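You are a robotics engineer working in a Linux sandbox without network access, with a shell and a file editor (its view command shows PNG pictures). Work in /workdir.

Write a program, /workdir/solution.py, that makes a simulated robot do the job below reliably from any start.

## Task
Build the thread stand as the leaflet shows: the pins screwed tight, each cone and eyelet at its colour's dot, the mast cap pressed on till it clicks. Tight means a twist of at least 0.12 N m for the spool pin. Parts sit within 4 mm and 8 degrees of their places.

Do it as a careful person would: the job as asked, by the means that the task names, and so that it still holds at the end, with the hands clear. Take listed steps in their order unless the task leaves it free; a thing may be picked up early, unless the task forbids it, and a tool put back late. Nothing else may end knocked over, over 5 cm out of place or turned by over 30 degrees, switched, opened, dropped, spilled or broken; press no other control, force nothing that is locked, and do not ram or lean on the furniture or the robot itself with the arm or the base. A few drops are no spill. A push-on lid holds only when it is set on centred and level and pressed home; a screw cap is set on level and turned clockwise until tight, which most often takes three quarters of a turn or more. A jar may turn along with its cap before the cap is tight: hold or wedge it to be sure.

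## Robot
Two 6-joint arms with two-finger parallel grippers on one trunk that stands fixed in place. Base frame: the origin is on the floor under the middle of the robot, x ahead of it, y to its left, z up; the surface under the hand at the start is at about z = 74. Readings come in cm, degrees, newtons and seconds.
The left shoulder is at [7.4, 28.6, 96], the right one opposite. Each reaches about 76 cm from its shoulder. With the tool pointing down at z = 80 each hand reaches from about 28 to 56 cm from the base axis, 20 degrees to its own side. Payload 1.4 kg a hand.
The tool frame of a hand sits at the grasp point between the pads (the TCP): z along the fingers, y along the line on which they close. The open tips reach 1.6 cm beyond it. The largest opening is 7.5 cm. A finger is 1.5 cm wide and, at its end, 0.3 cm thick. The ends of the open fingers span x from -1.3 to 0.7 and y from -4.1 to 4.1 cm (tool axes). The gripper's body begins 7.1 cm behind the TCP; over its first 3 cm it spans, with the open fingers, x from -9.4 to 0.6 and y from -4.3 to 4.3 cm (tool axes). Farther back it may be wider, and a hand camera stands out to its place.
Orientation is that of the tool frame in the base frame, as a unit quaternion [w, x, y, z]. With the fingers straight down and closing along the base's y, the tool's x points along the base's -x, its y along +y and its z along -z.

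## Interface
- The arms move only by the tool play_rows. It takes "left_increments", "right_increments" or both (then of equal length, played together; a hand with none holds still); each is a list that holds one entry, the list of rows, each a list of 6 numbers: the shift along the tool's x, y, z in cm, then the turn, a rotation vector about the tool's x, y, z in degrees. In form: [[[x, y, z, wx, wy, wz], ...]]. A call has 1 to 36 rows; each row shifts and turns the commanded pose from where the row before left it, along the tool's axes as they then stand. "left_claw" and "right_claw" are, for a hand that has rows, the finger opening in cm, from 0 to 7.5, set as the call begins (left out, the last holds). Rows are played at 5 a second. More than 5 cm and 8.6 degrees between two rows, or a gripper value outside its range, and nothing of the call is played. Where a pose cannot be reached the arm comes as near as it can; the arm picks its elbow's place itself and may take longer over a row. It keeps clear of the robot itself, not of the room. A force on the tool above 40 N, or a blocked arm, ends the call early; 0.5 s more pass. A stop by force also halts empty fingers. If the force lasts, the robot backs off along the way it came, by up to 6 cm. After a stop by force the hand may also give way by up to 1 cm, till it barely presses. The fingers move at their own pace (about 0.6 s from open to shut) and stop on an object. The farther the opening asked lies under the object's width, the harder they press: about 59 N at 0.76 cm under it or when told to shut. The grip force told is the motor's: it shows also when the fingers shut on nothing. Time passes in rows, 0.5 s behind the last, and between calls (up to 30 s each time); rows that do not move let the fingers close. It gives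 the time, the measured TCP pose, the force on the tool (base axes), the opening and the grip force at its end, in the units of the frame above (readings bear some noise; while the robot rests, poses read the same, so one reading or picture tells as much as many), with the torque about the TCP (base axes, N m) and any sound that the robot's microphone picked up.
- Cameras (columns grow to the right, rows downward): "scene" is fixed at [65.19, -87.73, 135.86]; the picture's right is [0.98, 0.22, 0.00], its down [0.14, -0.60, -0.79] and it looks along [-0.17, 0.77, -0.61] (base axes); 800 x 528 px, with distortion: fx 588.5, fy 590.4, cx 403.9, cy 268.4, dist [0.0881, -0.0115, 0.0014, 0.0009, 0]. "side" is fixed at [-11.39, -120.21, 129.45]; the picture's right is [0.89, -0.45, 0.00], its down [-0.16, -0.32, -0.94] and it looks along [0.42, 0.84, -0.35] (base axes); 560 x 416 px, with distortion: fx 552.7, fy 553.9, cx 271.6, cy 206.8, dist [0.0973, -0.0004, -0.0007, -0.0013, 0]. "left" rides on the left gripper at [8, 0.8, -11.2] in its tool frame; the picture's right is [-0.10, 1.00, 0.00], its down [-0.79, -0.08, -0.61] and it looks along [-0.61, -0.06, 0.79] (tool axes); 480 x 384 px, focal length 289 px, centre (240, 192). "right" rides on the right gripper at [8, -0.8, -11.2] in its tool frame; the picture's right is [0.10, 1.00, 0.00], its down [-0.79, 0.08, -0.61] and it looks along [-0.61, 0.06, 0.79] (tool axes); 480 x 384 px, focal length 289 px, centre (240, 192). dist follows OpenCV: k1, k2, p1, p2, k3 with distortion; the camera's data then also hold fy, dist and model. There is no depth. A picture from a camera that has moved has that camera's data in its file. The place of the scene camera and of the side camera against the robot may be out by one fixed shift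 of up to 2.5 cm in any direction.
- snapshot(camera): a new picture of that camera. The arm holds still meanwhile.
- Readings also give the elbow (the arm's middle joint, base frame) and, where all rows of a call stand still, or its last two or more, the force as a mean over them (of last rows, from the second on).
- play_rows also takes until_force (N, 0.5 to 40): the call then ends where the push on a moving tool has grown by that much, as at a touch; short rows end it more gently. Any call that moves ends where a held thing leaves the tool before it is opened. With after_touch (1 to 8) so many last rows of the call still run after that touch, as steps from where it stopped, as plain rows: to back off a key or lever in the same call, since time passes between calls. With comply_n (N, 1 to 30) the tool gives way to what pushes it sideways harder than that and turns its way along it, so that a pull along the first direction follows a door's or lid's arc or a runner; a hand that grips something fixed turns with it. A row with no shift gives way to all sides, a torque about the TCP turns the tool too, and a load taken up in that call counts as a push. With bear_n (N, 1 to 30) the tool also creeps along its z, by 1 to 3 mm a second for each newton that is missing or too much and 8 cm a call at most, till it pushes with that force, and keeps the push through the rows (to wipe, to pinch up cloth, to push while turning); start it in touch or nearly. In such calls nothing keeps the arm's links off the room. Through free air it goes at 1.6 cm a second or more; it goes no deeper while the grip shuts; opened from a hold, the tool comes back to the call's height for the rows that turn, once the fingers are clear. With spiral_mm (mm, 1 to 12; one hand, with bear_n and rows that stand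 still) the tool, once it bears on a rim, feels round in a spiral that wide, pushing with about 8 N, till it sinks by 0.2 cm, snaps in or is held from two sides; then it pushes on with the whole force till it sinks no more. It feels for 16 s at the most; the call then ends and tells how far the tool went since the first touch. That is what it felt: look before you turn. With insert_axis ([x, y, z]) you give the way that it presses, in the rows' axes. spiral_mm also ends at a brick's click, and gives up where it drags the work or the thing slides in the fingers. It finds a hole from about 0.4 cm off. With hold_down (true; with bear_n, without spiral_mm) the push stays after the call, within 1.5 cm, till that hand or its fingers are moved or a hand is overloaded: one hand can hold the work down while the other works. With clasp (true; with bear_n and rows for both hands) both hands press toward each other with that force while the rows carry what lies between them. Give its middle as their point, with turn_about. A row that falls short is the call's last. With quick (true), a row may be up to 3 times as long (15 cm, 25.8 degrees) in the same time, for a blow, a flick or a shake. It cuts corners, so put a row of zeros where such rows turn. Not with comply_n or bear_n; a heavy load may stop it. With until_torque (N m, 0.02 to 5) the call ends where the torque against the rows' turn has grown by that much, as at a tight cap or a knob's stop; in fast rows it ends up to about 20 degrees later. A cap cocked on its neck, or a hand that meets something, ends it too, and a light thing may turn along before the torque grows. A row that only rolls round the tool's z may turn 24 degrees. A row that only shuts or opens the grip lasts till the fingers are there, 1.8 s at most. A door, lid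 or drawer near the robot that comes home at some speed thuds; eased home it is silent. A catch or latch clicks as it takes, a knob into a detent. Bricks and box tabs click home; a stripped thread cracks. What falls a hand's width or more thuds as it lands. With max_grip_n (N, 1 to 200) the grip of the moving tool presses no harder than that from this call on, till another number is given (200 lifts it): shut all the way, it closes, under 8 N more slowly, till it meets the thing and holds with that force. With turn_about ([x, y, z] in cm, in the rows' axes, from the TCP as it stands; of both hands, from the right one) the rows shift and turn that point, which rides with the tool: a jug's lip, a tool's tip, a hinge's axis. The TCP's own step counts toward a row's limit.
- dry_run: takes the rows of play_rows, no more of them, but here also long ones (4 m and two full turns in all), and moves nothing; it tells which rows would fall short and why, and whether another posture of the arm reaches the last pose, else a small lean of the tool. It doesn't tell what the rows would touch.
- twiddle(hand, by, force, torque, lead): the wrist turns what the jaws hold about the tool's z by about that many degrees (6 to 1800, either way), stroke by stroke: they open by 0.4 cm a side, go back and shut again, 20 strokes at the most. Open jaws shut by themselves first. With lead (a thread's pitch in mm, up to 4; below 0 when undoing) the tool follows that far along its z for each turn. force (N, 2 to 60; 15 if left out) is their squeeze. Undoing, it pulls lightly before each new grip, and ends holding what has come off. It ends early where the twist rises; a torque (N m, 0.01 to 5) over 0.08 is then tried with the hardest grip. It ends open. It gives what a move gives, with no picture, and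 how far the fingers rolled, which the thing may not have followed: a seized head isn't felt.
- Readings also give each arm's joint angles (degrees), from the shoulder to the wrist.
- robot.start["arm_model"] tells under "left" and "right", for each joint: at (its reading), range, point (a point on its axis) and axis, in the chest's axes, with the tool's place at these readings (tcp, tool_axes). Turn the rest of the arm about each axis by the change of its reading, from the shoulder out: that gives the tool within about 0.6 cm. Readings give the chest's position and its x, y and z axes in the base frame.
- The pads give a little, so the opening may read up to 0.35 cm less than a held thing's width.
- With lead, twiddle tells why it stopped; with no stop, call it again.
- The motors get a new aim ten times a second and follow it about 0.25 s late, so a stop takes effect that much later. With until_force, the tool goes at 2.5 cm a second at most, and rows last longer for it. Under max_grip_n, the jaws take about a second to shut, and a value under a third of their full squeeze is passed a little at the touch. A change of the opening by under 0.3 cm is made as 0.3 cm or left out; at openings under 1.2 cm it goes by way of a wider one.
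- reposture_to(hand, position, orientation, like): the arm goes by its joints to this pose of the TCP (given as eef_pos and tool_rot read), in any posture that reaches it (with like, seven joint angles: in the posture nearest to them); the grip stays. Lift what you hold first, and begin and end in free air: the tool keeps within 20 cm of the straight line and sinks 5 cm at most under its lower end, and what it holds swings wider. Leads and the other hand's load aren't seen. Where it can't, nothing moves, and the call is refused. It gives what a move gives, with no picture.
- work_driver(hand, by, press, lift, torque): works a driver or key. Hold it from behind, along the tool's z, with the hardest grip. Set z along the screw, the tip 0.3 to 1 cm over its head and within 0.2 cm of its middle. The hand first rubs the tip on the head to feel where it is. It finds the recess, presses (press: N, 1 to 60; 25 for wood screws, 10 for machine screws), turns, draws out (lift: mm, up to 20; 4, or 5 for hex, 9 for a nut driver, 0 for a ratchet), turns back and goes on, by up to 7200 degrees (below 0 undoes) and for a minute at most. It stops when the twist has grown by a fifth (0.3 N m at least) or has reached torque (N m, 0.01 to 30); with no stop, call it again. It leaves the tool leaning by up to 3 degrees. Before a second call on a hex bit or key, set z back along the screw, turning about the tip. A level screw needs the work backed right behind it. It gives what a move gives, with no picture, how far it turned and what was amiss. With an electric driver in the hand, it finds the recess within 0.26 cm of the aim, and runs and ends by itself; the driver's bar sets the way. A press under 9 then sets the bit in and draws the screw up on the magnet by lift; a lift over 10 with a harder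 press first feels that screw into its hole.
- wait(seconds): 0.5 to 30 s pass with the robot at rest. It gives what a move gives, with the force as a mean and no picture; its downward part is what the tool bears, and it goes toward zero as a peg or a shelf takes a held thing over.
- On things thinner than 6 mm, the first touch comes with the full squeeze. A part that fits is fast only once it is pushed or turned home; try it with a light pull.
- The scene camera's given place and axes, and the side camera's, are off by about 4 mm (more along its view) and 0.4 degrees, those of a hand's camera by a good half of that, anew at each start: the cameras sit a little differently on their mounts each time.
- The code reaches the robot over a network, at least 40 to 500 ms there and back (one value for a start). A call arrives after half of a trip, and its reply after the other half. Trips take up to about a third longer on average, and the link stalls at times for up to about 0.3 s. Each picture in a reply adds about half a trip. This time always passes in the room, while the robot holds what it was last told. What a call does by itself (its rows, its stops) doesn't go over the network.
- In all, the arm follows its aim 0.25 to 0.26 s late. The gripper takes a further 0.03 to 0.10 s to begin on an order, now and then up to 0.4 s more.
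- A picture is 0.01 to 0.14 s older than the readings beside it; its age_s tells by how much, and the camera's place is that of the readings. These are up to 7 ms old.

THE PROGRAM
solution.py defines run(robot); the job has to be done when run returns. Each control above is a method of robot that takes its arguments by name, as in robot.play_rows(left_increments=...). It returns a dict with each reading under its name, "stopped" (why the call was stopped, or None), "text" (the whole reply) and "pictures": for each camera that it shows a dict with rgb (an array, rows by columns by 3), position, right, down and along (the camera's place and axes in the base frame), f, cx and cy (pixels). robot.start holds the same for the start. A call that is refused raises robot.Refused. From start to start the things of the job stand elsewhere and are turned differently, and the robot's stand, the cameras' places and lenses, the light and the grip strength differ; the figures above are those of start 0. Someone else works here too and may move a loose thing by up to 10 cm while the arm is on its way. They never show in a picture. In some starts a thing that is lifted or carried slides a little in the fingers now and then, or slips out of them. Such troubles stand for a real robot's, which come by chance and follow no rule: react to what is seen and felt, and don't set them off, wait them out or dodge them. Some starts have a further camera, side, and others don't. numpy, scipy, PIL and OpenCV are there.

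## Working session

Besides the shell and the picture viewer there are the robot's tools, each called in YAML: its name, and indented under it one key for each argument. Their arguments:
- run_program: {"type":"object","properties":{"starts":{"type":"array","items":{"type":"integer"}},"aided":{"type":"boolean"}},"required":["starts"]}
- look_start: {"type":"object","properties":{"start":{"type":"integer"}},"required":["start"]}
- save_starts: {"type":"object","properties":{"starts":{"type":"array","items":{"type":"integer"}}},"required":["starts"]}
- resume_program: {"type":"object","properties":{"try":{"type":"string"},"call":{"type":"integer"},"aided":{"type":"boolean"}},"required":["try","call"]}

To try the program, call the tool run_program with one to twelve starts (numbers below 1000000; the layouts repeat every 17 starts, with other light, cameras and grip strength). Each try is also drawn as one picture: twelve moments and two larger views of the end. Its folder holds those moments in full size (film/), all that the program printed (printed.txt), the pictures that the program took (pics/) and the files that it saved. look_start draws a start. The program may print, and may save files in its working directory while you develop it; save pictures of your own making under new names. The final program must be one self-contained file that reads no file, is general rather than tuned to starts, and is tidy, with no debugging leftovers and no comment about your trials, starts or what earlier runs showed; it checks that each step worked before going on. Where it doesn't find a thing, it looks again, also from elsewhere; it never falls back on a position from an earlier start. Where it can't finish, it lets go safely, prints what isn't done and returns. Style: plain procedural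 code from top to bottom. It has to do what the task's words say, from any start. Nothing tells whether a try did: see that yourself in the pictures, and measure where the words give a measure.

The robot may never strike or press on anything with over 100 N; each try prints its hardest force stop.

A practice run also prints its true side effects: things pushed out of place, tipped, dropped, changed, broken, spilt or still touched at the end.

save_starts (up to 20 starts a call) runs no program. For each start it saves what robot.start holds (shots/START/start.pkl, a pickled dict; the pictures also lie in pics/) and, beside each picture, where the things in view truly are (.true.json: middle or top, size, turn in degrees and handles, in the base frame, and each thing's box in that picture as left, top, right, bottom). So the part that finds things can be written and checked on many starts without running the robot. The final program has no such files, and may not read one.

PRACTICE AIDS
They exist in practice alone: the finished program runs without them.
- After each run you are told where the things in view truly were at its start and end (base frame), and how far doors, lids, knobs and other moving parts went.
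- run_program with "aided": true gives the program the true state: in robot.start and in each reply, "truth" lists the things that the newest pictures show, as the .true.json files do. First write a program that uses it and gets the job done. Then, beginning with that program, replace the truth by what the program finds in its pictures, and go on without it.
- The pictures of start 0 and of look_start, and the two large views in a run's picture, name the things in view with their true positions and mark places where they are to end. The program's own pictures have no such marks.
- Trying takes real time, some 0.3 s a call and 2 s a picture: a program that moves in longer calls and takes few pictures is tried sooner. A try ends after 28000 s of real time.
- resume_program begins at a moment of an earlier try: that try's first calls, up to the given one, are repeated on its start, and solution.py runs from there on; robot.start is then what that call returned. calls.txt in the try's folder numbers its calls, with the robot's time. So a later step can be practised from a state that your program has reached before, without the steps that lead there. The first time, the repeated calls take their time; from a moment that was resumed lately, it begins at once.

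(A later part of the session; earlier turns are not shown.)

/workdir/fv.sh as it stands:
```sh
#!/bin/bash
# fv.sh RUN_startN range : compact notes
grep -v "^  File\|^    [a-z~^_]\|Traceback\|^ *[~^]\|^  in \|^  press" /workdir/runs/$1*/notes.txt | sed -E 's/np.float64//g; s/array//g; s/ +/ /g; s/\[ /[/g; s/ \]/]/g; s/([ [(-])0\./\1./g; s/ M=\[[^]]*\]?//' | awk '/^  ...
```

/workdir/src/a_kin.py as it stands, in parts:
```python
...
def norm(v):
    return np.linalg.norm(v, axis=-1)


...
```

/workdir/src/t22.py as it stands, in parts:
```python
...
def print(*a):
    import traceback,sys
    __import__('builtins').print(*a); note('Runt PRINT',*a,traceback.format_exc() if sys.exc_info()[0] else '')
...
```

```bash
cd /workdir && sed -n 520,680p src/h_do.py; cat src/i_job.py
```

```text
    seen, match = see_stand(view, B, 1, in_front)
    seen = seen if match > .35 else B
    closer, fine = locate([view], stand(target) + in_front, seen, [.15, .15, .1, 0, 0, 0], reaches=(5, 4, 2.5, 1.5))
    note(' target', apply(seen @ inv(B), point) - point, match, apply(closer @ inv(B), point) - point, fine)
    return apply((closer if fine > .4 else seen) @ inv(B), point) - point


def line_up(part, target, P):
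    """The tool's pose that puts a held part at P, as seen from just above. None if the part has slid too far."""
    hand, (entry, rise, _) = part['hand'], ENTRIES[part['kind']]
    for _ in range(3):
        view = look_in_hand(part)
        T = shifted(P, seen_shift(view, target, P[:3, 3] + entry * Z, part)) @ inv(part['held'])
        if not fits_at(part, T) or part['kind'] == 'cap' and T[2, 2] > -.55:
            return None
        off = untwist(inv(here(hand)) @ shifted(T, rise * Z))
        if norm(off[:3]) < .7 and norm(off[3:]) < 4:
            break
        straight(hand, shifted(T, rise * Z), step=1)
    return T


def slide_down(hand, T, levels):
    """Lowers the tool level by level over T; tells the last level that it reached before anything held it up."""
    reached = np.inf
    for z in levels:
        straight(hand, shifted(T, z * Z), step=.4)
        if height_over(hand, T) > max(z, 0) + .65:
            note('  BLOCKED', z, (here(hand) - T)[:3, 3], height_over(hand, T), F(hand)[:14])
            break
        reached = z
    return reached


def press_home(hand, T):
    """Pushes straight down at T, harder and harder. Tells whether a click was heard."""
    for _ in range(30):
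        if state['clicked'] or state['reply'][hand + '_wrist_force'][2] > 34:
            break
        lower = joints_for(hand, shifted(T, (height_over(hand, T) - .4) * Z))
        if not play(hand, [inverse(hand, state['told'][hand]) + .8 * (lower - loaded_joints(hand))]):
            break
        note('  press', (true_tool(hand, loaded_joints(hand)) - T)[:3, 3], F(hand)[:14])
    return state['clicked']


def engage(part, target, P, stroke):
    """Tries a held part on its target till it goes on. Gives the tool's pose at the seat, or None."""
    hand, kind = part['hand'], part['kind']
    entry, rise, levels = ENTRIES[kind]
    for along, across, turn in TRIES:
        T = line_up(part, target, P @ upright(0, 0, turn, 0)) if holding(part) else None
        if T is None:
            if turn:
                continue
            break
        T = shifted(T, along * np.cross(T[:3, 1], Z) + across * T[:3, 1])
        straight(hand, shifted(T, (entry + .45) * Z), step=.5)
        settle(hand, shifted(T, (entry + .45) * Z), .08)
        state['clicked'] = False
        if kind == 'pin':
            home = start_thread(part, T, stroke[-1])
        else:
            home = slide_down(hand, T, levels) <= SLIDES_FROM.get(kind, 0) and (kind != 'cap' or press_home(hand, T))
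        if home and holding(part):
            return T
        straight(hand, shifted(T, rise * Z), step=.7)


def put_on(parts, target, place):
    """Tries to fit one of the parts on the target, at a place on the base."""
    kind = parts[0]['kind']
    seat, rise, hold, stroke = state['base']['pose'] @ pose(place), ENTRIES[kind][1], None, None
    if kind == 'pin':
        found = free_stroke(seat)
        hold, stroke = found[:2], found[2:]
        note('stroke', hold[0], hold[1]['cost'] * 15, *stroke)
    move = fetch(parts, seat, rise, hold)
    part, hand = move['part'], move['hand']
    P = pose(seat[:3, 3], rot(Z, stroke[1])) if stroke else move['place']
    travel(hand, shifted(P, rise * Z) @ inv(part['held']), part)
    T = engage(part, target, P, stroke)
    if T is None and (holding(part) or kind not in SLIDES_FROM or norm((here(hand) @ part['held'] - P)[:2, 3]) > 1):
        if not dropped(part):
            put_aside([part])
        find_stand()
        return
    if stroke:
        part.update(slack=True, turned=0, felt=[])
        turn_nut(part, (T @ part['held'])[:3, 3], *stroke)
    elif T is not None:
        straight(hand, shifted(T, max(height_over(hand, T) - .1, 0) * Z), step=.7)
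    let_go(part, rise_over(kind, P, P @ inv(part['held'])))
    fix(part, pose(place))
    for rounds_left in range(8, -1, -1) if stroke else []:
        if not sits(part, []):
            return recover(part)
        if not (part['slack'] and rounds_left):
            break
        turn_on(part)


# ---------------------------------------------------------------- checking

def in_place(part, view, B):
    """Whether a picture that has the base at B shows a part in its seat."""
    kind, seat = part['kind'], B @ part['seat']
    P, match = locate([view], stand(part), B, [.15, .15, .4, 0, 0, 0])
    note('  in', kind, in_sight(view, [apply(seat, SKINS[kind])]).mean(), match, (P - B)[2, 3])
    return (in_sight(view, [apply(seat, SKINS[kind])]).mean() > .5 and abs(P - B)[2, 3] < .4
            and match > (.35 if kind in ('pin', 'holder', 'guide') else .5)
            and (kind != 'cone' or painted([view], kind, seat, part['colour']) > .3))


def sits(part, sights):
    """Whether a part sits in its place. Where the sights don't show that, more are added to them.

    Each new one also tells whether the base has stayed where it was.
    """
    if any(in_place(part, *sight) for sight in sights):
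        return True
    for aside in (0, 30, -30):
        p, B = centre(part), state['base']['pose']
        view = watch(part['hand'], (p + B[:3, 3]) / 2 if p[2] < 90 else p - 4 * Z, 32,
                     np.clip(radius(part['hand'], p) - 27, 15, 40), aside)
        seen, match = see_stand(view, B, 1)
        note(' sits', untwist(inv(B) @ seen)[[0, 1, 2, 5]], match)
        if match < .45 or norm((seen - B)[:2, 3]) > .6:
            find_stand()
        elif match > .7 and abs(heading((inv(B) @ seen)[:, 0])) > .6:
            move_stand(seen)
        sights.append((view, seen))
        if in_place(part, view, seen):
            return True
    return False


def recover(part):
    """Finds a part that is not in its seat."""
    note('MISSING', part['kind'], part.get('colour'))
    del part['seat']
    part['slack'] = False
    seek(part)


def check_stand():
    """Looks whether the uppermost part at each place is in its seat, and finds those that are not."""
    sights = []
    for place in np.r_[[SOCKET], STUDS]:
        for kind in reversed(list(SEATS)[1:]):
            part = built(kind, place)
            if part and sits(part, sights):
                break
            if part:
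                recover(part)


# ---------------------------------------------------------------- the job

def map_table(views):
    """Notes where the parts and the free table are, and what else stands in the way."""
    coloured = table_coloured(views, state['base'])
    bare = bare_table(views, coloured & (GRID[..., 0] > 38) & (abs(GRID[..., 1]) < 48))
    parts = find_parts(views, state['base'], bare)
    for rack in [p for p in parts if p['kind'] == 'full_rack']:
        rack.update(kind='rack', racked=True)
        parts += [dict(kind=kind, pose=rack['pose'] @ T, racked=True) for kind, T in IN_RACK.items()]
    cones = [p for p in parts if p['kind'] == 'cone']
    shares = [[painted(best_views(views, centre(p), 4), 'cone', p['pose'], c) for c in COLOURS] for p in cones]
    for i, j in zip(*linear_sum_assignment(np.reshape(shares, (-1, 4)), maximize=True)):
        cones[i]['colour'] = COLOURS[j]
    state['parts'] = parts
    away = distance_map(points_of(parts))
    foreign = cv2.blur((~coloured & (away > 1.5)).astype(np.float32), (13, 13)) > .45
    state['bare'] = bare & ~foreign
    table = (state['bare'] | (away < 3) & spanned(bare)) & (GRID[..., 0] > min(centre(p)[0] for p in parts) - 2.5)
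    disc = cv2.getStructuringElement(cv2.MORPH_ELLIPSE, (17, 17))          # bridges the edges of shadows
    state['table'] = (cv2.morphologyEx(table.astype(np.uint8), cv2.MORPH_CLOSE, disc, borderValue=0) > 0) & ~foreign
    known = state['table'] | (away < 4.5) & ~foreign
    inside = cv2.distanceTransform((~known).astype(np.uint8), cv2.DIST_L2, 5) * CELL
    odd = (inside > 1) & (GRID[..., 0] > 55)
    state['strange'] = (GRID + np.minimum(1.6 * inside, 30)[..., None] * Z)[::2, ::2][odd[::2, ::2]]


def get_bearings():
    """Calibrates the arms on the base and maps the table."""
    fingers, views = {}, []
    for hand in SIDE:
        travel(hand, parking(hand))
        fingers[hand] = max((measure_fingers(hand) for _ in range(2)), key=lambda m: m[1])
    for shift in ((0, 0, 0), (5, -8, 0), (5, 8, 0)):
        views += [view for hand in SIDE for view in survey(hand, shift)]
        found = find_base(views)
        if found:
            break
    else:
        raise RuntimeError("the base can't be found")
    base, sightings = found[0], [found[1]]
    base = calibrate(fingers, sightings, bundle(fingers, sightings, base))
    views += [view for view, _ in sightings[1:]]
    for view in views:
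        view['eye'] = true_camera(view['hand'], view['q'])
    sightings = [(view, measure_base(view, base, 1)) for view in views
                 if in_sight(view, [apply(base, SKINS['base'])]).mean() > .7]
    state['base'] = dict(kind='base', pose=bundle(fingers, sightings, base), seat=np.eye(4))
    note('fingers', [round(m[1], 2) for m in fingers.values()], 'sightings', np.array([m[1] for _, m in sightings]))
    for view in views:
        view['eye'] = true_camera(view['hand'], view['q'])
    map_table(views)
    if len(state['parts']) < 2 + sum(map(len, SEATS.values())):
        map_table([view for hand in SIDE for view in survey(hand, (5, -8, 0))] + [view for view, _ in sightings])


def seek_missing():
    """Looks for each part that the leaflet names and the map lacks."""
    for kind, places in SEATS.items():
        for colour in COLOURS[:len(places)]:
            known = [p for p in state['parts'] if p['kind'] == kind and p.get('colour', colour) == colour]
            if len(known) < (1 if kind == 'cone' else len(places)):
                part = dict(kind=kind, pose=np.zeros((4, 4)), **dict(colour=colour) if kind == 'cone' else {})
                seek(part)
                state['parts'].append(part)


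def built(kind, place):
    """The part of a kind that sits at a place on the base, if any."""
    return next((p for p in state['parts'] if p['kind'] == kind and 'seat' in p
                 and norm((p['seat'][:3, 3] - place)[:2]) < 1), None)


def next_job():
    """The parts, their target and its place that the leaflet has next: the hardest stud, else the handiest part."""
    B = state['base']['pose']
    for kind, under in dict(pin=None, holder='pin', cone='pin', tube=None, extension='tube', guide='extension',
                            cap='extension').items():
        jobs = [([p for p in loose(kind) if p.get('colour', colour) == colour],
                 built(under, place) or state['base'], place)
                for colour, place in zip(COLOURS, SEATS[kind]) if not built(kind, place)]
        if kind == 'pin':
            jobs.sort(key=lambda job: best_stroke(B @ pose(job[2]))[0])
        if kind == 'cone':
            jobs.sort(key=lambda job: plan_move(job[0][0], B @ pose(job[2]), ENTRIES[kind][1])['cost'])
        if jobs:
            return jobs[0]


def build():
    """Fits the parts one by one, and looks after each whether all that is built still holds."""
    for _ in range(40):
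        check_stand()
        if not built('tube', SOCKET):
            draw_base(1.5 if any(built('pin', place) for place in STUDS) else 0)
        job = next_job()
        if not job:
            return
        put_on(*job)
        report(job[0][0])
    raise RuntimeError('a part would not go on or stay on')


def clear_hands():
    """Lays down or lets go of what a hand still holds, and takes the hand away from the work."""
    for part in [p for p in state['parts'] if 'held' in p]:
        if 'seat' not in part and not part.get('slack'):
            try:
                put_aside([part])
            except RuntimeError as trouble:
                print('Held up:', trouble)
        if 'held' in part:
            let_go(part, 8)
    if state['busy']:
        travel(state['busy'], parking(state['busy']))


def run(robot):
    begin(robot)
    for _ in range(3):
        try:
            find_stand() if 'table' in state else get_bearings()
            seek_missing()
            build()
            break
        except (RuntimeError, ValueError, LookupError, robot.Refused) as trouble:
            print('Held up:', trouble)
        finally:
            clear_hands()
    left = [f'{count} x {kind}' for kind, places in SEATS.items()
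            if (count := sum(not built(kind, place) for place in places))]
    left += ['a pin is not felt to be tight'] * any(p.get('slack') for p in state['parts'])
    print('Not done: ' + ', '.join(left) if left else 'The thread stand is built.')
```

```bash
cd /workdir && cat src/b_move.py; cat src/x_dev.py; cat src/t22.py src/t23.py src/t26.py
```

```text
# ---------------------------------------------------------------- moving

def command(name, **arguments):
    state['reply'] = getattr(state['robot'], name)(**arguments)
    state['clicked'] |= any(sound in str(state['reply'].get('heard')) for sound in ('snap', 'click'))
    return state['reply']


def play(hand, path, claw=None, **options):
    """Leads the arm through joint readings, one a row, from where it was last told to be. Tells if it got through."""
    if claw is not None:
        options[hand + '_claw'] = float(np.clip(claw, 0, 7.5))
    poses = [state['told'][hand]] + [forward(hand, q) for q in path]
    rows = []
    for A, B in zip(poses, poses[1:]):
        pieces = 1 + int(max(norm(untwist(inv(A) @ B).reshape(2, 3)) / [4.9, 8.5]) / (3 if 'quick' in options else 1))
        step = untwist(inv(A) @ B) / pieces
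        rows += [untwist(inv(twist(k * step)) @ twist((k + 1) * step)).tolist() for k in range(pieces)]
    state['told'][hand] = poses[-1]
    for i in range(0, len(rows), 36):
        if command('play_rows', **{hand + '_increments': [rows[i:i + 36]]}, **options)['stopped']:
            state['told'][hand] = read_pose(hand)
            return False
    return True


def told(hand):
    return true_tool(hand, inverse(hand, state['told'][hand]))


def loaded_joints(hand):
    """The joint readings of a hand that pushes, with the bending that the motors don't see."""
    q = joints(hand)
    return q - [.3, .3, .35, .14, .14, .14] * (inverse(hand, state['told'][hand]) - q)


def height_over(hand, T):
    return (true_tool(hand, loaded_joints(hand)) - T)[2, 3]


def line(hand, A, B, step=3.0):
    d = untwist(inv(A) @ B)
    n = int(max(1, np.ceil(norm(d[:3]) / step), np.ceil(norm(d[3:]) / 6)))
    return [joints_for(hand, A @ twist(d * k / n)) for k in range(1, n + 1)]


def swing(hand, qa, qb, step=4.0):
    """A path that is straight in the joints."""
    poses = forward(hand, np.linspace(qa, qb, 21))
    rows = inv(poses[:-1]) @ poses[1:]
    turns = np.degrees(Rotation.from_matrix(rows[:, :3, :3]).magnitude())
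    count = int(20 * max(norm(rows[:, :3, 3]).max() / step, turns.max() / 8)) + 1
    return list(np.linspace(qa, qb, count + 1)[1:])


def straight(hand, T, step=3.0, **options):
    return play(hand, line(hand, told(hand), T, step), **options)


def settle(hand, T, within=0.05):
    for _ in range(3):
        off = untwist(inv(here(hand)) @ T)
        if norm(off[:3]) < within and norm(off[3:]) < 0.5:
            break
        state['told'][hand] = read_pose(hand)
        straight(hand, T)


def grip(hand, opening):
    play(hand, [inverse(hand, state['told'][hand])] * 2, claw=opening)


def squeeze(hand, force):
    play(hand, [inverse(hand, state['told'][hand])] * 2, claw=0, max_grip_n=force)

import pickle, time, os, glob
np.set_printoptions(precision=2,suppress=True,linewidth=200)
TAG=['']; T0=time.time(); NOTES=open('notes.txt','a',buffering=1)
def fmt(a): return f'{a:.2f}' if isinstance(a,(float,np.floating)) else str(a)
def note(*a): NOTES.write(' '.join(map(fmt,a))+'\n')
_command=command
def command(name,**kw):
    r=_command(name,**kw)
    if 'truth' in r: state['truth']=r['truth']
    e={k:str(v)[:110] for k,v in r.items() if not k.startswith(('hardest','stops so','left_','right_','chest','text','pictures','truth','time')) and 'joints allow' not in k and v is not None}
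    if e: note('  !!',r['time'],e)
    return r
def look(hand,tag=None):
    r=state['robot'].snapshot(camera=hand); p=r['pictures'][hand]
    if 'truth' in r: state['truth']=r['truth']
    import inspect
    e=dict(cam=hand,tag=tag or TAG[0] or inspect.stack()[1].function,pic=p,r={k:v for k,v in state['reply'].items() if k not in('text','pictures','truth')},truth=r.get('truth'),
           error={h:state['arm'][h]['error'].copy() for h in SIDE},mount=state['mount'],parts=[{k:v for k,v in p.items() if k!='grasp'} for p in state['parts']])
    with open('log.pkl','ab') as f: pickle.dump(e,f)
    state['n']=state.get('n',0)+1
    if e['tag'] not in('survey','calibrate','watch','measure_fingers'): note(f"   [{state['n']-1} {e['tag']} t={state['reply']['time']:.0f}]")
    if hand in SIDE: return make_view(hand,p,width(hand))
def save_state(name): pickle.dump({k:v for k,v in state.items() if k not in('robot','reply','lays','n','resumed')},open(f'{name}.pkl','wb'))
def load_state(robot,path):
    state.update(pickle.load(open(glob.glob(path)[0],'rb'))); state.update(robot=robot,reply=robot.start,lays={},clicked=False)
    state['told']={h:read_pose(h) for h in SIDE}
def start_no(): return int(os.getcwd().split('start')[-1])
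def F(hand):
    r=state['reply']; return f"F={np.array(r[hand+'_wrist_force']).round().astype(int)} M={r[hand+'_wrist_torque']} w={width(hand)} g={r[hand+'_grasp_force']:.0f}"
def truth_near(kind,p):
    L=[t for t in state.get('truth') or [] if t['name'].split()[-1]==kind]
    if L:
        t=min(L,key=lambda t:norm(np.array(t['centre'][:2])-p[:2])); return (np.array(t['centre'])-p).round(2),t['yaw'],t['tilt']
def report(part):
    t=state['reply']['time']; note('DONE',part['kind'],f't={t:.1f} real={time.time()-T0:.0f}',truth_near(part['kind'],centre(part))); save_state(f's{t:.1f}')
def guarded(fn):
    import traceback
    try: fn()
    except Exception: note(traceback.format_exc()); print(traceback.format_exc()[-400:])
def resume(robot):
    t=robot.start['time']; n=start_no()
    c=sorted(glob.glob(f'/workdir/runs/*_start{n}/s{t:.1f}.pkl'))
    mapped=len(c)==0 or len([p for p in pickle.load(open(c[-1],'rb'))['parts'] if 'seat' in p])<2 and n<34 and t<155
    load_state(robot,f'/workdir/v/s{n}.pkl' if mapped else c[-1]); state['base']=state['parts'][0]; return True
_run=run; _begin=begin; _bearings=get_bearings
def begin(robot): state['resumed']=robot.start['time']>0 and resume(robot); state['resumed'] or _begin(robot)
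def get_bearings():
    if not state['resumed']: _bearings(); grip('left',0); note('MAPPED',len(state['parts']),state['reply']['time']); save_state(f"s{state['reply']['time']:.1f}")
def print(*a):
    import traceback,sys
    __import__('builtins').print(*a); note('Runt PRINT',*a,traceback.format_exc() if sys.exc_info()[0] else '')
def run(robot): guarded(lambda:_run(robot))
_travel=travel; RNG=np.random.default_rng(start_no()); DROP=dict(pin=.12,holder=.3,cone=.35,tube=.4,extension=.4,guide=.3,cap=.5)
def travel(hand,T,part=None,claw=None):
    if part and not part.get('injected') and RNG.random()<DROP[part['kind']] and state['busy']==hand:
        part['injected']=True; state['told'][hand]=read_pose(hand)
        path=route(hand,joints_for(hand,T),hand_body(width(hand),part),obstacles(part),True)
        play(hand,path[:max(1,int(len(path)*RNG.uniform(.1,.75)))]); note('INJECT',part['kind'])
        grip(hand,width(hand)+2.5); squeeze(hand,SQUEEZE[part['kind']]); return
    _travel(hand,T,part,claw)
_play=play
def cones_now():
    r=state['robot'].snapshot(camera='scene'); return np.array([t['centre'] for t in r.get('truth',[]) if 'thread cone' in t['name']])
def play(hand,path,claw=None,**k):
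    import inspect
    who='<'.join(f.function for f in inspect.stack()[1:4]); a=here(hand)[:3,3]
    held=next((p for p in state['parts'] if 'held' in p),None); cs=[p for p in state['parts'] if p['kind']=='cone']
    g=[min(gaps(hand,q,hand_body(max(width(hand),claw or 0),held),points_of([c])[:-1])[:-1].min() for q in path) for c in cs] if len(path) else []
    ok=_play(hand,path,claw,**k)
    if len(path):
        C=cones_now(); off=[norm(C-centre(c)).min() if len(C) else -1 for c in cs]
        note('CALL',f"{state['reply']['time']:.1f}",who,a.round(),here(hand)[:3,3].round(),'gap',np.round(g,1),'off',np.round(off,1),len(C))
    return ok
def run(robot):
    def go():
        resume(robot); note('CALL',[p['colour'] for p in state['parts'] if p['kind']=='cone']); job=next_job(); put_on(*job); sits(job[0][0],[])
    guarded(go)
```

resume_program:
  try: "048_start108"
  call: 1032
  aided: true

```text
start 108: the program ran to its end; ended at 1987 s after 44 calls; force stops 0; side effects: none; picture: runs/051_start108/film.png
truly, at the start (base frame, cm): thread stand base middle [59.7, -6.9, 76.2], turned -91.0 degrees; cone holder middle [78.5, 24.8, 76.2], turned 115.0 degrees; thread cone middle [59.1, -29.2, 79.5], turned -6.0 degrees; cone holder middle [45.0, 6.8, 76.2], turned 82.0 degrees; thread cone middle [53.3, -47.2, 79.5], turned -7.0 degrees; cone holder middle [55.9, 37.8, 76.2], turned -115.0 degrees; thread cone middle [69.5, -32.5, 79.5], turned -94.0 degrees; cone holder middle [43.7, 44.1, 76.2], turned -53.0 degrees; thread cone middle [51.5, -30.0, 79.5], turned -175.0 degrees; mast tube middle [42.2, -32.5, 81.0], turned -80.0 degrees; mast extension middle [43.3, -38.8, 81.1], turned -80.0 degrees; thread guide middle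 [40.1, -11.7, 74.7], turned -75.0 degrees; spool pin middle [55.3, 18.2, 74.7], turned -6.0 degrees; spool pin middle [48.1, 25.1, 74.7], turned -90.0 degrees; spool pin middle [38.5, 20.5, 74.7], turned -19.0 degrees; spool pin middle [36.0, 29.9, 74.7], turned -87.0 degrees
truly, at the end (base frame, cm): thread stand base middle [54.2, -7.7, 76.2], turned -90.0 degrees; cone holder middle [53.5, -19.7, 79.2], turned 68.0 degrees; thread cone middle [53.6, 4.3, 82.8], turned 23.0 degrees; cone holder middle [53.5, -11.7, 79.2], turned 85.0 degrees; thread cone middle [53.5, -3.7, 82.8], turned 83.0 degrees; cone holder middle [53.5, -3.7, 79.2], turned -132.0 degrees; thread cone middle [53.6, -11.8, 82.8], turned -95.0 degrees; cone holder middle [53.5, 4.3, 79.2], turned -98.0 degrees; thread cone middle [53.6, -19.7, 82.8], turned -149.0 degrees; mast tube middle [58.6, -7.8, 81.9], turned -91.0 degrees; mast extension middle [58.6, -7.8, 92.0], turned -90.0 degrees; thread guide middle [40.1, -11.7, 74.7], turned -75.0 degrees; spool pin middle [53.4, -11.7, 79.6], turned 130.0 degrees; spool pin middle [53.4, -3.7, 79.6], turned 179.0 degrees; spool pin middle [53.4, -19.7, 79.6], turned -179.0 degrees; spool pin middle [53.5, 4.3, 79.6], turned -118.0 degrees
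```

```bash
cd /workdir && grep CALL runs/051_start108/notes.txt | cut -c1-190 | head -50
```

```text
CALL ['green', 'blue', 'yellow', 'red']
CALL 1940.6 travel<watch<look_down_on [ 44. -10.  92.] [ 45. -24.  92.] gap [ 8.1  5.6 10.8  6.3] off [0.3 0.2 0.3 0.3] 4
CALL 1943.3 travel<watch<look_down_on [ 45. -24.  92.] [ 40. -38.  94.] gap [73.2  7.4 73.2 11.6] off [0.3 0.2 0.3 0.3] 4
CALL 1946.3 travel<reach_down<take [ 40. -38.  94.] [ 43. -39.  91.] gap [73.1 73.1 73.1 73.1] off [0.3 0.2 0.3 0.3] 4
CALL 1949.6 straight<reach_down<take [ 43. -39.  91.] [ 43. -39.  82.] gap [72.9 11.4 72.9 72.9] off [0.3 0.2 0.3 0.3] 4
CALL 1951.1 straight<settle<reach_down [ 43. -39.  82.] [ 43. -39.  82.] gap [72.9 11.4 72.9 72.9] off [0.3 0.2 0.3 0.3] 4
CALL 1953.0 straight<reach_down<take [ 43. -39.  82.] [ 43. -39.  80.] gap [71.7 10.8 71.7 71.7] off [0.3 0.2 0.3 0.3] 4
CALL 1955.4 squeeze<take<fetch [ 43. -39.  80.] [ 43. -39.  80.] gap [71.7 10.8 71.7 71.7] off [0.3 0.2 0.3 0.3] 4
CALL 1957.2 lift<take<fetch [ 43. -39.  80.] [ 43. -39.  84.] gap [72.7 11.4 72.7 72.7] off [0.3 0.2 0.3 0.3] 4
CALL 1962.7 travel<put_on<go [ 43. -39.  84.] [58. -7. 95.] gap [2.8 2.8 7.3 2.5] off [0.3 0.2 0.3 0.3] 4
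CALL 1965.9 straight<engage<put_on [58. -7. 95.] [58. -8. 94.] gap [2.7 6.8 6.8 2.4] off [0.3 0.2 0.3 0.3] 4
CALL 1967.3 straight<settle<engage [58. -8. 94.] [58. -8. 94.] gap [2.7 6.8 6.8 2.4] off [0.3 0.2 0.3 0.3] 4
CALL 1968.9 straight<settle<engage [58. -8. 94.] [59. -8. 94.] gap [2.7 6.8 6.8 2.4] off [0.3 0.2 0.3 0.3] 4
CALL 1970.4 straight<settle<engage [59. -8. 94.] [59. -8. 94.] gap [2.7 6.8 6.8 2.4] off [0.3 0.2 0.3 0.3] 4
CALL 1972.6 straight<slide_down<engage [59. -8. 94.] [58. -8. 93.] gap [2.5 5.9 6.5 2.3] off [0.3 0.2 0.3 0.3] 4
CALL 1974.9 straight<slide_down<engage [58. -8. 93.] [59. -8. 91.] gap [2.5 5.3 5.8 2.2] off [0.3 0.2 0.3 0.3] 4
CALL 1976.4 straight<put_on<go [59. -8. 91.] [59. -8. 91.] gap [2.5 5.6 5.9 2.2] off [0.2 0.2 0.3 0.3] 4
CALL 1978.7 grip<let_go<put_on [59. -8. 91.] [59. -8. 91.] gap [2.5 5.6 5.9 2.2] off [0.2 0.2 0.3 0.3] 4
CALL 1981.6 lift<let_go<put_on [59. -8. 91.] [ 59.  -8. 102.] gap [5.1 5.9 6.5 5. ] off [0.2 0.2 0.3 0.3] 4
CALL 1983.6 travel<watch<sits [ 59.  -8. 102.] [ 54.  -8. 102.] gap [ 9.   8.9 12.4  8.8] off [0.2 0.2 0.3 0.3] 4
CALL 1985.7 travel<watch<sits [ 54.  -8. 102.] [ 46. -10. 102.] gap [10.5 77.6 77.6  9.9] off [0.2 0.2 0.3 0.3] 4
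```

```bash
cd /workdir && cat src/g_plan.py
```

```text
# ---------------------------------------------------------------- keeping clear

# Balls round the hand (middle in the tool's frame, radius) that must keep off the robot's body.
HAND_BALLS = np.array([[8.9, 0, -13.1, 3.25], [4.8, 0, -14.2, 5.5], [-4.4, 2.26, -5.7, 7.27],
                       [-4.4, -2.26, -5.7, 7.27], [0, 0, 0, 4.75], [-4.4, 0, -16.6, 5]])


def body_gap(hand, q):
    """How far the hand stays from the trunk's beam and from its own arm's column."""
    p = (forward(hand, q) @ np.c_[HAND_BALLS[:, :3], np.ones(6)].T).swapaxes(-1, -2)[..., :3]
    beam = norm(p - np.clip(p, [-20, -42.3, 80.7], [14.45, 42.3, 85.2]))
    column = norm(p - np.clip(p, shoulder(hand) - 11 * Z, shoulder(hand) + 1.6 * Z)) - 3.5
    return (np.minimum(beam, column) - HAND_BALLS[:, 3]).min(-1)


def awkwardness(hand, T):
    """What it costs to stand at a pose: more near the joints' stops, infinite out of reach."""
    q = joints_for(hand, T, 2)
    room, gap = margin(q), body_gap(hand, q)
    cost = (6 / np.maximum(room, 1) + (25 / np.maximum(q[..., 2] - 13.8, 1)) ** 2 + (q[..., 4] / 60) ** 2
            + (q[..., 5] / 130) ** 2 + .7 * np.maximum(3 - gap, 0))
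    return np.where(can_reach(hand, T) & (room > 1.5) & (gap > .8) & (T[..., 1, 3] * SIDE[hand] > -32), cost, np.inf)


def obstacles(*but):
    return np.r_[points_of([p for p in state['parts'] if not any(p is other for other in but)]), state['strange']]


def over_table(T, body):
    return (T[..., 2, :3] @ body[1].reshape(-1, 3).T).min(-1) + T[..., 2, 3] - TABLE


def gaps(hand, q, body, points):
    """How far each piece of the hand and the arm stays from the points, and last how far from the table."""
    T, elbow, bend, wrist, motor = arm_points(hand, q + joint_errors(hand, q))
    balls = np.array([wrist, motor, bend, .75 * bend + .25 * elbow, .5 * bend + .5 * elbow])
    near = np.r_[points[norm(points - (T[:3, 3] + wrist) / 2) < 24], [[0, 0, 0]]]
    inside = body[0][..., :3] @ apply(inv(T), near).T + body[0][..., 3:]
    return np.r_[inside.max(1).min(1), norm(near - balls[:, None]).min(1) - 4.5,
                 min(over_table(T, body), balls[:, 2].min() - 4.5 - TABLE)]


def crowding(hand, T, rise, body, points):
    """What it costs to come straight down to a pose between the points."""
    d = np.min([gaps(hand, joints_for(hand, shifted(T, up * Z)), body, points)
                for up in np.linspace(0, rise, int(rise / 3) + 1)], 0)
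    return np.inf if d.min() < .2 else (np.maximum(1.8 - d, 0) ** 2).sum() / 2


def raised(hand, q, body):
    """The posture with the shoulder drawn back till the hand passes over the loose parts."""
    while over_table(true_tool(hand, q), body) < 15 and q[1] > -40:
        q = q + [0, -2, .7, 0, 0, 0]
    return q


def hoisted(hand, q, body, height):
    """The posture with the hand straight above where it is, so high over the table, if the arm reaches there."""
    T = true_tool(hand, q)
    T = shifted(T, max(height - over_table(T, body), 0) * Z)
    return joints_for(hand, T) if np.isfinite(awkwardness(hand, T)) else q


def route(hand, goal, body, points, laden):
    """A path of joint readings that passes over and between the parts; a load is kept low where it can be."""
    def room(q):
        return min(gaps(hand, q, body, points).min(), body_gap(hand, q) - .5, margin(q) + 1)

    start = joints(hand)
    random = np.random.default_rng(0)
    (a, room_a), (b, room_b) = ((forward(hand, q)[:3, 3], room(q)) for q in (start, goal))
    best = -np.inf, None
    plain = [[]] if norm(a - b) < 10 else []
    plain += [[hoisted(hand, q, body, height) for q in (start, goal)] for height in (4.5, 7.5, 11, 14.5) if laden]
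    for attempt in range(-len(plain), 120):
        vias = [raised(hand, q, body) for q in (start, goal)] if attempt >= 0 else plain[attempt]
        if attempt > 0:
            vias.insert(1, np.mean(vias, 0))
            vias = [q + min(attempt / 20, 1.5) * size * random.normal([0, -3, 3, -2, 0, 0], [6, 7, 9, 9, 5, 5])
                    for q, size in zip(vias, (1, 1.5, 1))]
        stops = [start] + vias + [goal]
        path = [q for p, r in zip(stops, stops[1:]) for q in swing(hand, p, r, 3)]
        spare = 0
        for q, p in zip(path, forward(hand, np.array(path))[:, :3, 3]):
            spare = min(spare, room(q) - min(2.5, room_a + .15 * norm(p - a), room_b + .15 * norm(p - b)))
            if spare < best[0]:
                break
        best = max(best, (spare, path), key=lambda option: option[0])
        if best[0] > -.3:
            break
    return best[1]


def lift(hand, height):
    """Goes up; where the arm can't go straight up, it slants in the plane between its fingers."""
    T, path = told(hand), []
    for up in np.linspace(0, height, int(np.ceil(height / 1.5)) + 1)[1:]:
        slants = np.array(sorted(np.linspace(-1, 1, 21), key=abs))
        poses = shifted(T, up * (Z + np.outer(slants, np.cross(T[:3, 1], Z))))
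        postures = joints_for(hand, poses)
        room = np.minimum(margin(postures) - 2, body_gap(hand, postures)) * can_reach(hand, poses)
        if room.max() < .4:
            break
        path.append(postures[np.argmax(room >= .4)])
    play(hand, path)


def holding(part):
    return abs(width(part['hand']) - part['grasp']['across']) < .2 * part['grasp']['across'] + .2


def travel(hand, T, part=None, claw=None):
    """Goes to a pose by a clear way, with the part that the hand holds, if any."""
    for other in SIDE:
        if other != hand and state['busy'] == other:
            travel(other, parking(other))
    body = hand_body(max(width(hand), claw or 0), part)
    for _ in range(3):
        state['told'][hand], state['busy'] = read_pose(hand), hand
        path = route(hand, joints_for(hand, T), body, obstacles(part), part is not None)
        away = len(path) // 2 * (claw == 0 and width(hand) > .5)          # fingers shut only when well away
        if play(hand, path[:away]) and play(hand, path[away:], claw) or part and not holding(part):
            break
        lift(hand, 3)


# ---------------------------------------------------------------- choosing how to move a part

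SPOTS = np.array([[x, y, TABLE] for x in np.arange(26, 62, 4.5) for y in np.arange(-45, 46, 4.5)])


def holds_of(kind):
    return [(hand, g) for hand in SIDE for g in GRASPS[kind]]


def turns_of(kind):
    return pose(R=rot(Z, np.array(SPINS[kind])))


def rise_over(kind, P, T):
    """How far the hand rises from T to have its tips well over a part at P."""
    return np.maximum(apply(P, SKINS[kind])[:, 2].max() + 3.5 - T[..., 2, 3], 4.5)


def hold_costs(kind, P, shifts=np.zeros((1, 3)), rise=None):
    """The costs of holding a part at shifts of a pose: by shift, by hand and grasp, and by spin."""
    costs = np.full((len(shifts), 2 * len(GRASPS[kind]), len(SPINS[kind])), np.inf, np.float32)
    for k, (hand, g) in enumerate(holds_of(kind)):
        T = P @ turns_of(kind) @ g['pose']
        usable = (abs(T[:, 2, 1]) < (.4 if P[2, 2] > .9 else .1)) & (over_table(shifted(T, shifts[0]), g['body']) > .3)
        if usable.any():
            T = T[usable]
            up = np.outer(rise_over(kind, P, T) if rise is None else np.full(len(T), rise), Z)
            low, high = (awkwardness(hand, (pose(shifts)[:, None] @ A).reshape(-1, 4, 4)) for A in (T, shifted(T, up)))
            costs[:, k, usable] = (g['cost'] + .7 * low + .5 * high).reshape(len(shifts), -1)
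    return costs


def free_places(part, points, shunned):
    """Poses at which a part can be laid down for a while, their tolls and their costs of holding."""
    kind = part['kind']
    if kind not in state['lays']:
        rests = rests_of(kind, 2)[::1 + (kind != 'guide')]
        state['lays'][kind] = (np.concatenate([shifted(rest, SPOTS) for rest in rests]),
                               np.concatenate([hold_costs(kind, rest, SPOTS) for rest in rests]))
    places, costs = state['lays'][kind]
    edge = cv2.distanceTransform((state['table'] & ~shunned).astype(np.uint8), cv2.DIST_L2, 5) * CELL
    cells = ((places[:, :2, :3] @ SKINS[kind][::3].T + places[:, :2, 3:]).swapaxes(1, 2) - GRID[0, 0, :2]) / CELL
    room = cv2.remap(np.minimum(edge - .5, distance_map(points)).astype(np.float32),
                     cells[..., ::-1].astype(np.float32), None, cv2.INTER_LINEAR).min(1)
    unsteady = np.where(places[:, 2, 2] < .9, 2, dict(tube=4, extension=20).get(kind, 0))
    tolls = 4 + .6 * np.maximum(5 - room, 0) + unsteady + norm(places[:, :2, 3] - centre(part)[:2]) / 40
    return places[room > 1.5], tolls[room > 1.5], costs[room > 1.5]


def best_chain(costs, tolls, ends):
    """The cheapest moves (from, hold, to) from place 0 to one of the ends, and their cost."""
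    total, came = np.r_[0, np.full(len(costs) - 1, np.inf)], np.zeros((len(costs), 2), int)
    for _ in range(4):
        lifted = total[:, None] + costs
        laid = lifted.min(0) + costs + tolls[:, None]
        hold, better = laid.argmin(1), laid.min(1) < total
        came[better] = np.c_[lifted.argmin(0)[hold], hold][better]
        total = np.minimum(total, laid.min(1))
    chain, place = [], ends[total[ends].argmin()]
    cost = total[place]
    while place and cost < np.inf:
        chain.insert(0, (*came[place], place))
        place = came[place][0]
    return chain, cost


def plan_move(part, seat=None, rise=0.0, hold=None, shunned=np.False_):
    """The next move of a part on its way to a seat, by way of free places where one grasp can't do it.

    With no seat the part only goes to a free place outside the shunned cells of the table.
    """
    kind, points = part['kind'], obstacles(part)
    holds, turns = holds_of(kind), turns_of(kind)
    places, tolls, costs = free_places(part, points, shunned)
    places, tolls = np.r_[[part['pose'], part['pose'] if seat is None else seat], places], np.r_[0, 0, tolls]
    costs = np.r_[hold_costs(kind, places[0]), hold_costs(kind, places[1], rise=rise), costs] + 1.5
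    for k, (hand, g) in enumerate(holds):
        if seat is None or hold and not (hand == hold[0] and g is hold[1]) or kind == 'cap' and g['cost'] >= 2:
            costs[1, k] = np.inf
        if 'held' in part:
            costs[0, k] = 0 if hand == part['hand'] and g is part['grasp'] else np.inf
    least, checked = costs.min(2), {(0, k, 0) for k in range(len(holds)) if 'held' in part}
    while True:
        chain, cost = best_chain(least, tolls, np.arange(2, len(places)) if seat is None else np.array([1]))
        stances = {(n, k, costs[n, k].argmin()) for a, k, b in chain for n in (a, b)}
        if stances <= checked:
            break
        for n, k, spin in stances - checked:
            T = places[n] @ turns[spin] @ holds[k][1]['pose']
            up = rise if n == 1 else rise_over(kind, places[n], T)
            plate = .6 * (points[:, 2:] < TABLE + 1.7) * (n == 0)          # the very tips may touch the base's plate
            costs[n, k, spin] += crowding(holds[k][0], T, up, holds[k][1]['body'], points - plate * Z) - 1.5
            least[n, k] = costs[n, k].min()
        checked |= stances
    if not chain:
        return dict(cost=np.inf)
    _, k, n = chain[0]
    return dict(cost=cost, part=part, hand=holds[k][0], grasp=holds[k][1], last=len(chain) == 1,
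                turn=turns[costs[0, k].argmin()], place=places[n] @ turns[costs[n, k].argmin()])
```

resume_program:
  try: "048_start107"
  call: 907
  aided: true

```text
start 107: the program ran to its end; ended at 1521 s after 51 calls; force stops 0; side effects: none; picture: runs/052_start107/film.png
truly, at the start (base frame, cm): thread stand base middle [56.0, -3.0, 76.2], turned -87.0 degrees; cone holder middle [42.8, 34.5, 76.2], turned -78.0 degrees; thread cone middle [73.6, -44.8, 79.5], turned 18.0 degrees; cone holder middle [53.2, 25.4, 76.2], turned 106.0 degrees; thread cone middle [60.1, -38.3, 79.5], turned 73.0 degrees; cone holder middle [69.4, 6.7, 76.2], turned -133.0 degrees; thread cone middle [61.0, -27.9, 79.5], turned 44.0 degrees; cone holder middle [67.5, 42.2, 76.2], turned -126.0 degrees; thread cone middle [48.0, -29.1, 79.5], turned 53.0 degrees; mast tube middle [37.6, -30.5, 81.0], turned -94.0 degrees; mast extension middle [37.2, -36.9, 81.1], turned -94.0 degrees; thread guide middle [39.8, -4.0, 74.7], turned -67.0 degrees; spool pin middle [40.6, 14.8, 74.7], turned 119.0 degrees; spool pin middle [44.1, 26.2, 78.0], turned -53.0 degrees; spool pin middle [38.3, 24.2, 74.7], turned 35.0 degrees; spool pin middle [51.2, 43.7, 74.7], turned 138.0 degrees
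truly, at the end (base frame, cm): thread stand base middle [52.2, -4.7, 76.2], turned -86.0 degrees; cone holder middle [50.5, 7.3, 79.2], turned -106.0 degrees; thread cone middle [50.6, 7.4, 82.8], turned 51.0 degrees; cone holder middle [51.1, -0.7, 79.2], turned 66.0 degrees; thread cone middle [51.1, -0.7, 82.8], turned 122.0 degrees; cone holder middle [52.2, -16.8, 79.2], turned -129.0 degrees; thread cone middle [51.5, -8.8, 82.8], turned 65.0 degrees; cone holder middle [51.6, -8.7, 79.2], turned -168.0 degrees; thread cone middle [52.1, -16.8, 82.8], turned 88.0 degrees; mast tube middle [56.5, -4.4, 81.8], turned -87.0 degrees; mast extension middle [37.2, -36.9, 81.1], turned -93.0 degrees; thread guide middle [52.8, -44.6, 74.7], turned 134.0 degrees; spool pin middle [51.6, -8.7, 79.6], turned -173.0 degrees; spool pin middle [51.1, -0.8, 79.6], turned -53.0 degrees; spool pin middle [52.2, -16.7, 79.6], turned 121.0 degrees; spool pin middle [50.6, 7.2, 79.6], turned 150.0 degrees
```

```bash
cd /workdir && grep CALL runs/052_start107/notes.txt | cut -c1-170 | head -50
```

```text
CALL ['blue', 'green', 'red', 'yellow']
CALL 1482.3 travel<watch<look_down_on [39. -3. 92.] [ 41. -17.  92.] gap [ 7.9  9.5  7.9 11.7] off [0.5 0.5 0.5 0.6] 4
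CALL 1484.5 travel<watch<look_down_on [ 41. -17.  92.] [ 36. -30.  94.] gap [10.5 12.4 11.  78.5] off [0.5 0.5 0.5 0.6] 4
CALL 1486.3 travel<reach_down<take [ 36. -30.  94.] [ 37. -30.  91.] gap [12.1 70.3 70.3 70.3] off [0.5 0.5 0.5 0.6] 4
CALL 1487.9 straight<reach_down<take [ 37. -30.  91.] [ 37. -31.  87.] gap [11.7 71.7 71.7 71.7] off [0.5 0.5 0.5 0.6] 4
CALL 1488.8 straight<settle<reach_down [ 37. -31.  87.] [ 37. -31.  88.] gap [11.7 71.7 71.7 71.7] off [0.5 0.5 0.5 0.6] 4
CALL 1490.1 straight<reach_down<take [ 37. -31.  88.] [ 37. -31.  86.] gap [11.5 70.7 70.7 70.7] off [0.5 0.5 0.5 0.6] 4
CALL 1492.0 squeeze<take<fetch [ 37. -31.  86.] [ 37. -31.  86.] gap [11.5 70.7 70.7 70.7] off [0.5 0.5 0.5 0.6] 4
CALL 1493.3 lift<take<fetch [ 37. -31.  86.] [ 37. -31.  90.] gap [11.7 71.6 71.6 71.6] off [0.5 0.5 0.5 0.6] 4
CALL 1498.6 travel<put_on<go [ 37. -31.  90.] [56. -5. 91.] gap [5.2 1.9 2.1 6.2] off [0.5 0.5 0.5 0.6] 4
CALL 1501.2 straight<engage<put_on [56. -5. 91.] [56. -5. 90.] gap [5.9 1.8 1.8 5.9] off [0.5 0.5 0.5 0.6] 4
CALL 1502.3 straight<settle<engage [56. -5. 90.] [56. -5. 90.] gap [5.9 1.8 1.8 5.9] off [0.5 0.5 0.5 0.6] 4
CALL 1503.2 straight<settle<engage [56. -5. 90.] [56. -5. 90.] gap [5.9 1.8 1.8 5.9] off [0.5 0.5 0.5 0.6] 4
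CALL 1504.8 straight<slide_down<engage [56. -5. 90.] [56. -5. 90.] gap [5.7 1.8 1.8 5.4] off [0.5 0.5 0.5 0.6] 4
CALL 1506.3 straight<engage<put_on [56. -5. 90.] [56. -4. 91.] gap [5.7 1.8 1.8 5.6] off [0.5 0.5 0.5 0.6] 4
CALL 1508.8 straight<engage<put_on [56. -4. 91.] [56. -4. 90.] gap [6.  1.5 1.7 5.6] off [0.5 0.5 0.5 0.6] 4
CALL 1509.9 straight<settle<engage [56. -4. 90.] [56. -4. 90.] gap [6.  1.5 1.8 5.6] off [0.5 0.5 0.5 0.6] 4
CALL 1511.5 straight<slide_down<engage [56. -4. 90.] [56. -4. 89.] gap [5.9 1.5 1.8 5.2] off [0.5 0.5 0.5 0.6] 4
CALL 1513.5 straight<slide_down<engage [56. -4. 89.] [56. -4. 87.] gap [5.8 0.8 1.1 5.1] off [0.5 0.5 0.5 0.6] 4
CALL 1514.4 straight<put_on<go [56. -4. 87.] [56. -4. 87.] gap [5.8 1.  1.3 5.1] off [0.5 0.5 0.5 0.6] 4
CALL 1515.5 grip<let_go<put_on [56. -4. 87.] [56. -4. 87.] gap [5.8 1.  1.1 5.1] off [0.5 0.5 0.5 0.6] 4
CALL 1517.0 lift<let_go<put_on [56. -4. 87.] [56. -4. 92.] gap [6.  1.8 1.9 5. ] off [0.5 0.5 0.5 0.6] 4
CALL 1519.0 travel<watch<sits [56. -4. 92.] [53. -5. 97.] gap [7.7 5.1 5.4 6.8] off [0.5 0.5 0.5 0.6] 4
CALL 1520.9 travel<watch<sits [53. -5. 97.] [42. -8. 92.] gap [8.6 5.4 5.3 8.3] off [0.5 0.5 0.5 0.6] 4
```

```bash
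cd /workdir && python3 - <<'E'
import re,glob,numpy as np
R=[]
for f in glob.glob('runs/04[68]_*/notes.txt'):
    kind=None
    for l in open(f):
        if l.startswith('take'): kind=l.split()[1]
        if l.startswith(' down'):
            a=re.findall(r'\[([^\]]*)\]',l)
            R.append((kind,*map(float,a[0].split()),*map(float,a[1].split())))
import collections
for k in sorted({r[0] for r in R}):
    A=np.array([r[1:] for r in R if r[0]==k])
    print(k,len(A),'dz',np.percentile(A[:,2],[0,50,95,100]).round(2),'dxy',np.percentile(np.hypot(A[:,0],A[:,1]),[50,95,100]).round(2),'Fz',np.percentile(A[:,5],[0,50,95,100]),'|F|',np.percentile(np.linalg.norm(A[:,3:],axis=1),[50,95,100]).round())
E
grep -h "^take" runs/04[68]_*/notes.txt | awk '{print $2, $NF}' | sort | awk '{a[$1]=a[$1]" "$2} END{for(k in a){n=split(a[k],b," "); print k,n,b[1],b[2],b[3],b[4],b[5],b[6],b[int(n/4)],b[int(n/2)]}}'; ./fv.sh 050_start107 1,60 | cut -c1-170 | head -60
```

```text
base 6 dz [-0.05  0.07  0.35  0.42] dxy [0.07 0.18 0.21] Fz [-1.    1.    1.75  2.  ] |F| [2. 6. 6.]
cap 16 dz [-0.07  0.02  0.11  0.12] dxy [0.09 0.16 0.18] Fz [1.  2.5 3.  3. ] |F| [3. 4. 4.]
cone 65 dz [-0.18  0.04  0.27  0.39] dxy [0.08 0.16 0.2 ] Fz [-1.  2.  3.  4.] |F| [2. 5. 9.]
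extension 15 dz [-0.07  0.    0.16  0.29] dxy [0.04 0.16 0.17] Fz [-1.   2.   3.3  4. ] |F| [3. 5. 5.]
guide 26 dz [-0.13  0.08  0.21  0.24] dxy [0.08 0.21 0.24] Fz [1. 2. 4. 6.] |F| [ 3.  7. 10.]
holder 65 dz [-0.23  0.03  0.21  0.43] dxy [0.08 0.14 0.18] Fz [-2.  2.  3.  4.] |F| [ 3.  9. 12.]
pin 162 dz [-0.29  0.    0.18  0.28] dxy [0.08 0.19 0.24] Fz [-2.  2.  8. 20.] |F| [ 4. 10. 22.]
tube 15 dz [-0.03  0.05  0.15  0.16] dxy [0.07 0.16 0.2 ] Fz [1. 2. 3. 3.] |F| [2. 3. 3.]
guide 26 0.56 0.57 0.59 0.59 0.60 0.60 0.60 0.61
cap 16 0.73 0.75 0.75 0.75 0.76 0.77 0.75 0.77
base 6 0.56 0.57 0.57 0.58 0.63 0.64 0.56 0.57
tube 15 0.46 0.46 0.47 0.48 0.48 0.49 0.47 0.49
pin 182 0.02 0.03 0.35 0.39 0.41 0.41 0.45 0.55
extension 15 0.52 0.54 0.55 0.58 0.58 0.58 0.55 0.58
holder 65 0.38 0.48 0.49 0.49 0.49 0.50 0.52 0.55
cone 65 0.51 0.54 0.55 0.57 0.58 0.59 0.62 0.64
stand [([-.23, -.15, .08, .65, .08, .14], .7), ([-.34, -.2, .02, .31, -.23, -.23], .73)]
 sits [-.15 .01 .15 .32] .67
 sits [.02 -.02 .14 .12] .70
 sits [. -.04 .04 .25] .73
 sits [.02 -.11 .05 .01] .68
MISSING cone red
spot cone [([37.8, -9.6, 76.4], -.1, .31), ([37.9, -9.3, 76.4], -.1, .23), ([38.2, -7.5, 76.4], -.1, .14)]
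move 18.05 False [38. -10. 76.] [54. -26. 77.] 70
[8] take cone right 1 [.38 -.02 -.27 -9.16 .77] .23
 !! 1570.20 {'stopped': 'stopped in row 1 (right hand): the force on the tool passed its limit at 64 N (the readings are from after the', 'stopped in 
 !! 1571.20 {'stopped': 'stopped in row 1 (right hand): the force on the tool passed its limit at 42 N (the readings are from after the', 'stopped in 
 !! 1572.20 {'stopped': 'stopped in row 1 (right hand): the force on the tool passed its limit at 52 N (the readings are from after the', 'stopped in 
 !! 1573.50 {'stopped': 'stopped in row 4 (right hand): the force on the tool passed its limit at 56 N (the readings are from after the', 'stopped in 
 down [.03 -.75 3.66] F=[0 -1 13] w=6.58 g=0
DROPPED cone [34.82 -4.74 76.27] F=[3 -2 2] w=0.0 g=27
spot cone [([37.9, -8.3, 76.4], -.1, .16), ([33.6, -9.0, 76.4], -.1, .16), ([35.9, -8.5, 76.4], -.1, .16)]
spot cone [([33.5, -9.0, 76.4], -.1, .18), ([35.9, -8.5, 76.4], -.1, .18), ([38.5, -8.4, 76.4], -.1, .15)]
move 13.45 False [34. -9. 76.] [53. -32. 74.] 50
[27] take cone right 1 [-.07 -.05 .09 .76 -.06] .59
 down [.03 -.01 -.12] F=[0 0 3] w=6.62 g=0
[28]  held [.06 .04 .14 .41 -.23 .24] .98
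 set [.14 -.25 .02] F=[-1 0 1] w=4.78 g=16
move 1.22 True [53. -32. 80.] [52. -9. 77.] 45
[30] take cone right 2 [.22 .1 -.04 . -.] .64
 down [-.05 -.11 -.12] F=[1 1 2] w=6.2 g=0
[31]  held [-.03 .01 .03 -.13 .6 .15] .90
 target [-.1 .09 .05] .86 [-.1 .09 .05] .00
DONE cone t=1707.7 real=1559 None
 sits [.05 .01 .06 .01] .75
move 3.50 True [37. -37. 81.] [57. -4. 86.] 45
[34] take extension right 2 [.06 .1 -.07 . .] .59
 down [. .1 .07] F=[0 0 3] w=4.2 g=0
[35]  held [.07 .01 -.01 -.17 -.14 .17] .90
 target [-.12 -.09 -.03] .83 [-.12 -.09 -.04] .82
[36]  held [.01 . -. -.03 -.42 .01] .94
 target [-.07 -.09 -.03] .84 [-.07 -.09 -.04] .83
DONE extension t=1747.4 real=1611 None
 sits [-.04 -.28 .08 .05] .88
 sits [.03 -.05 .1 .15] .82
move 10.36 False [53. -45. 75.] [53. -45. 74.] 20
[39] take guide right 1 [.02 .21 -. . -.44] .62
 down [.08 .13 .19] F=[-1 -2 1] w=3.6 g=0
[40]  held [.19 .02 -.1 -.28 -.27 -.06] .92
 set [.14 -.08 .03] F=[2 0 1] w=1.73 g=41
move 4.43 True [53. -45. 75.] [57. -4. 96.] 45
[41] take guide right 1 [-.13 .22 -.12 -. -.19] .61
 down [.21 -.13 .17] F=[-5 0 3] w=4.6 g=0
[42]  held [-.06 .02 -.01 .2 .23 .06] .86
 target [-.27 -.05 -.01] .72 [-.27 -.05 -.02] .75
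[43]  held [. . -. .01 -.01 .01] .86
 target [-.1 -.05 .02] .89 [-.1 -.05 .03] .82
DONE guide t=1808.1 real=1688 None
 sits [-. -.25 -.05 .2] .81
 sits [.07 . .13 .11] .80
move 5.42 True [40. -25. 75.] [57. -4. 98.] 45
[46] take cap right 1 [-.05 .06 -.02 . .] .76
 down [.06 -.09 .05] F=[-1 0 2] w=3.62 g=0
[47]  held [.09 .01 .04 -.08 .66 .03] 1.00
 target [-.22 .06 .03] .78 [-.23 .05 .03] .96
 BLOCKED -.10 [.92 .43 .77] .95 F=[4 2 6]
```

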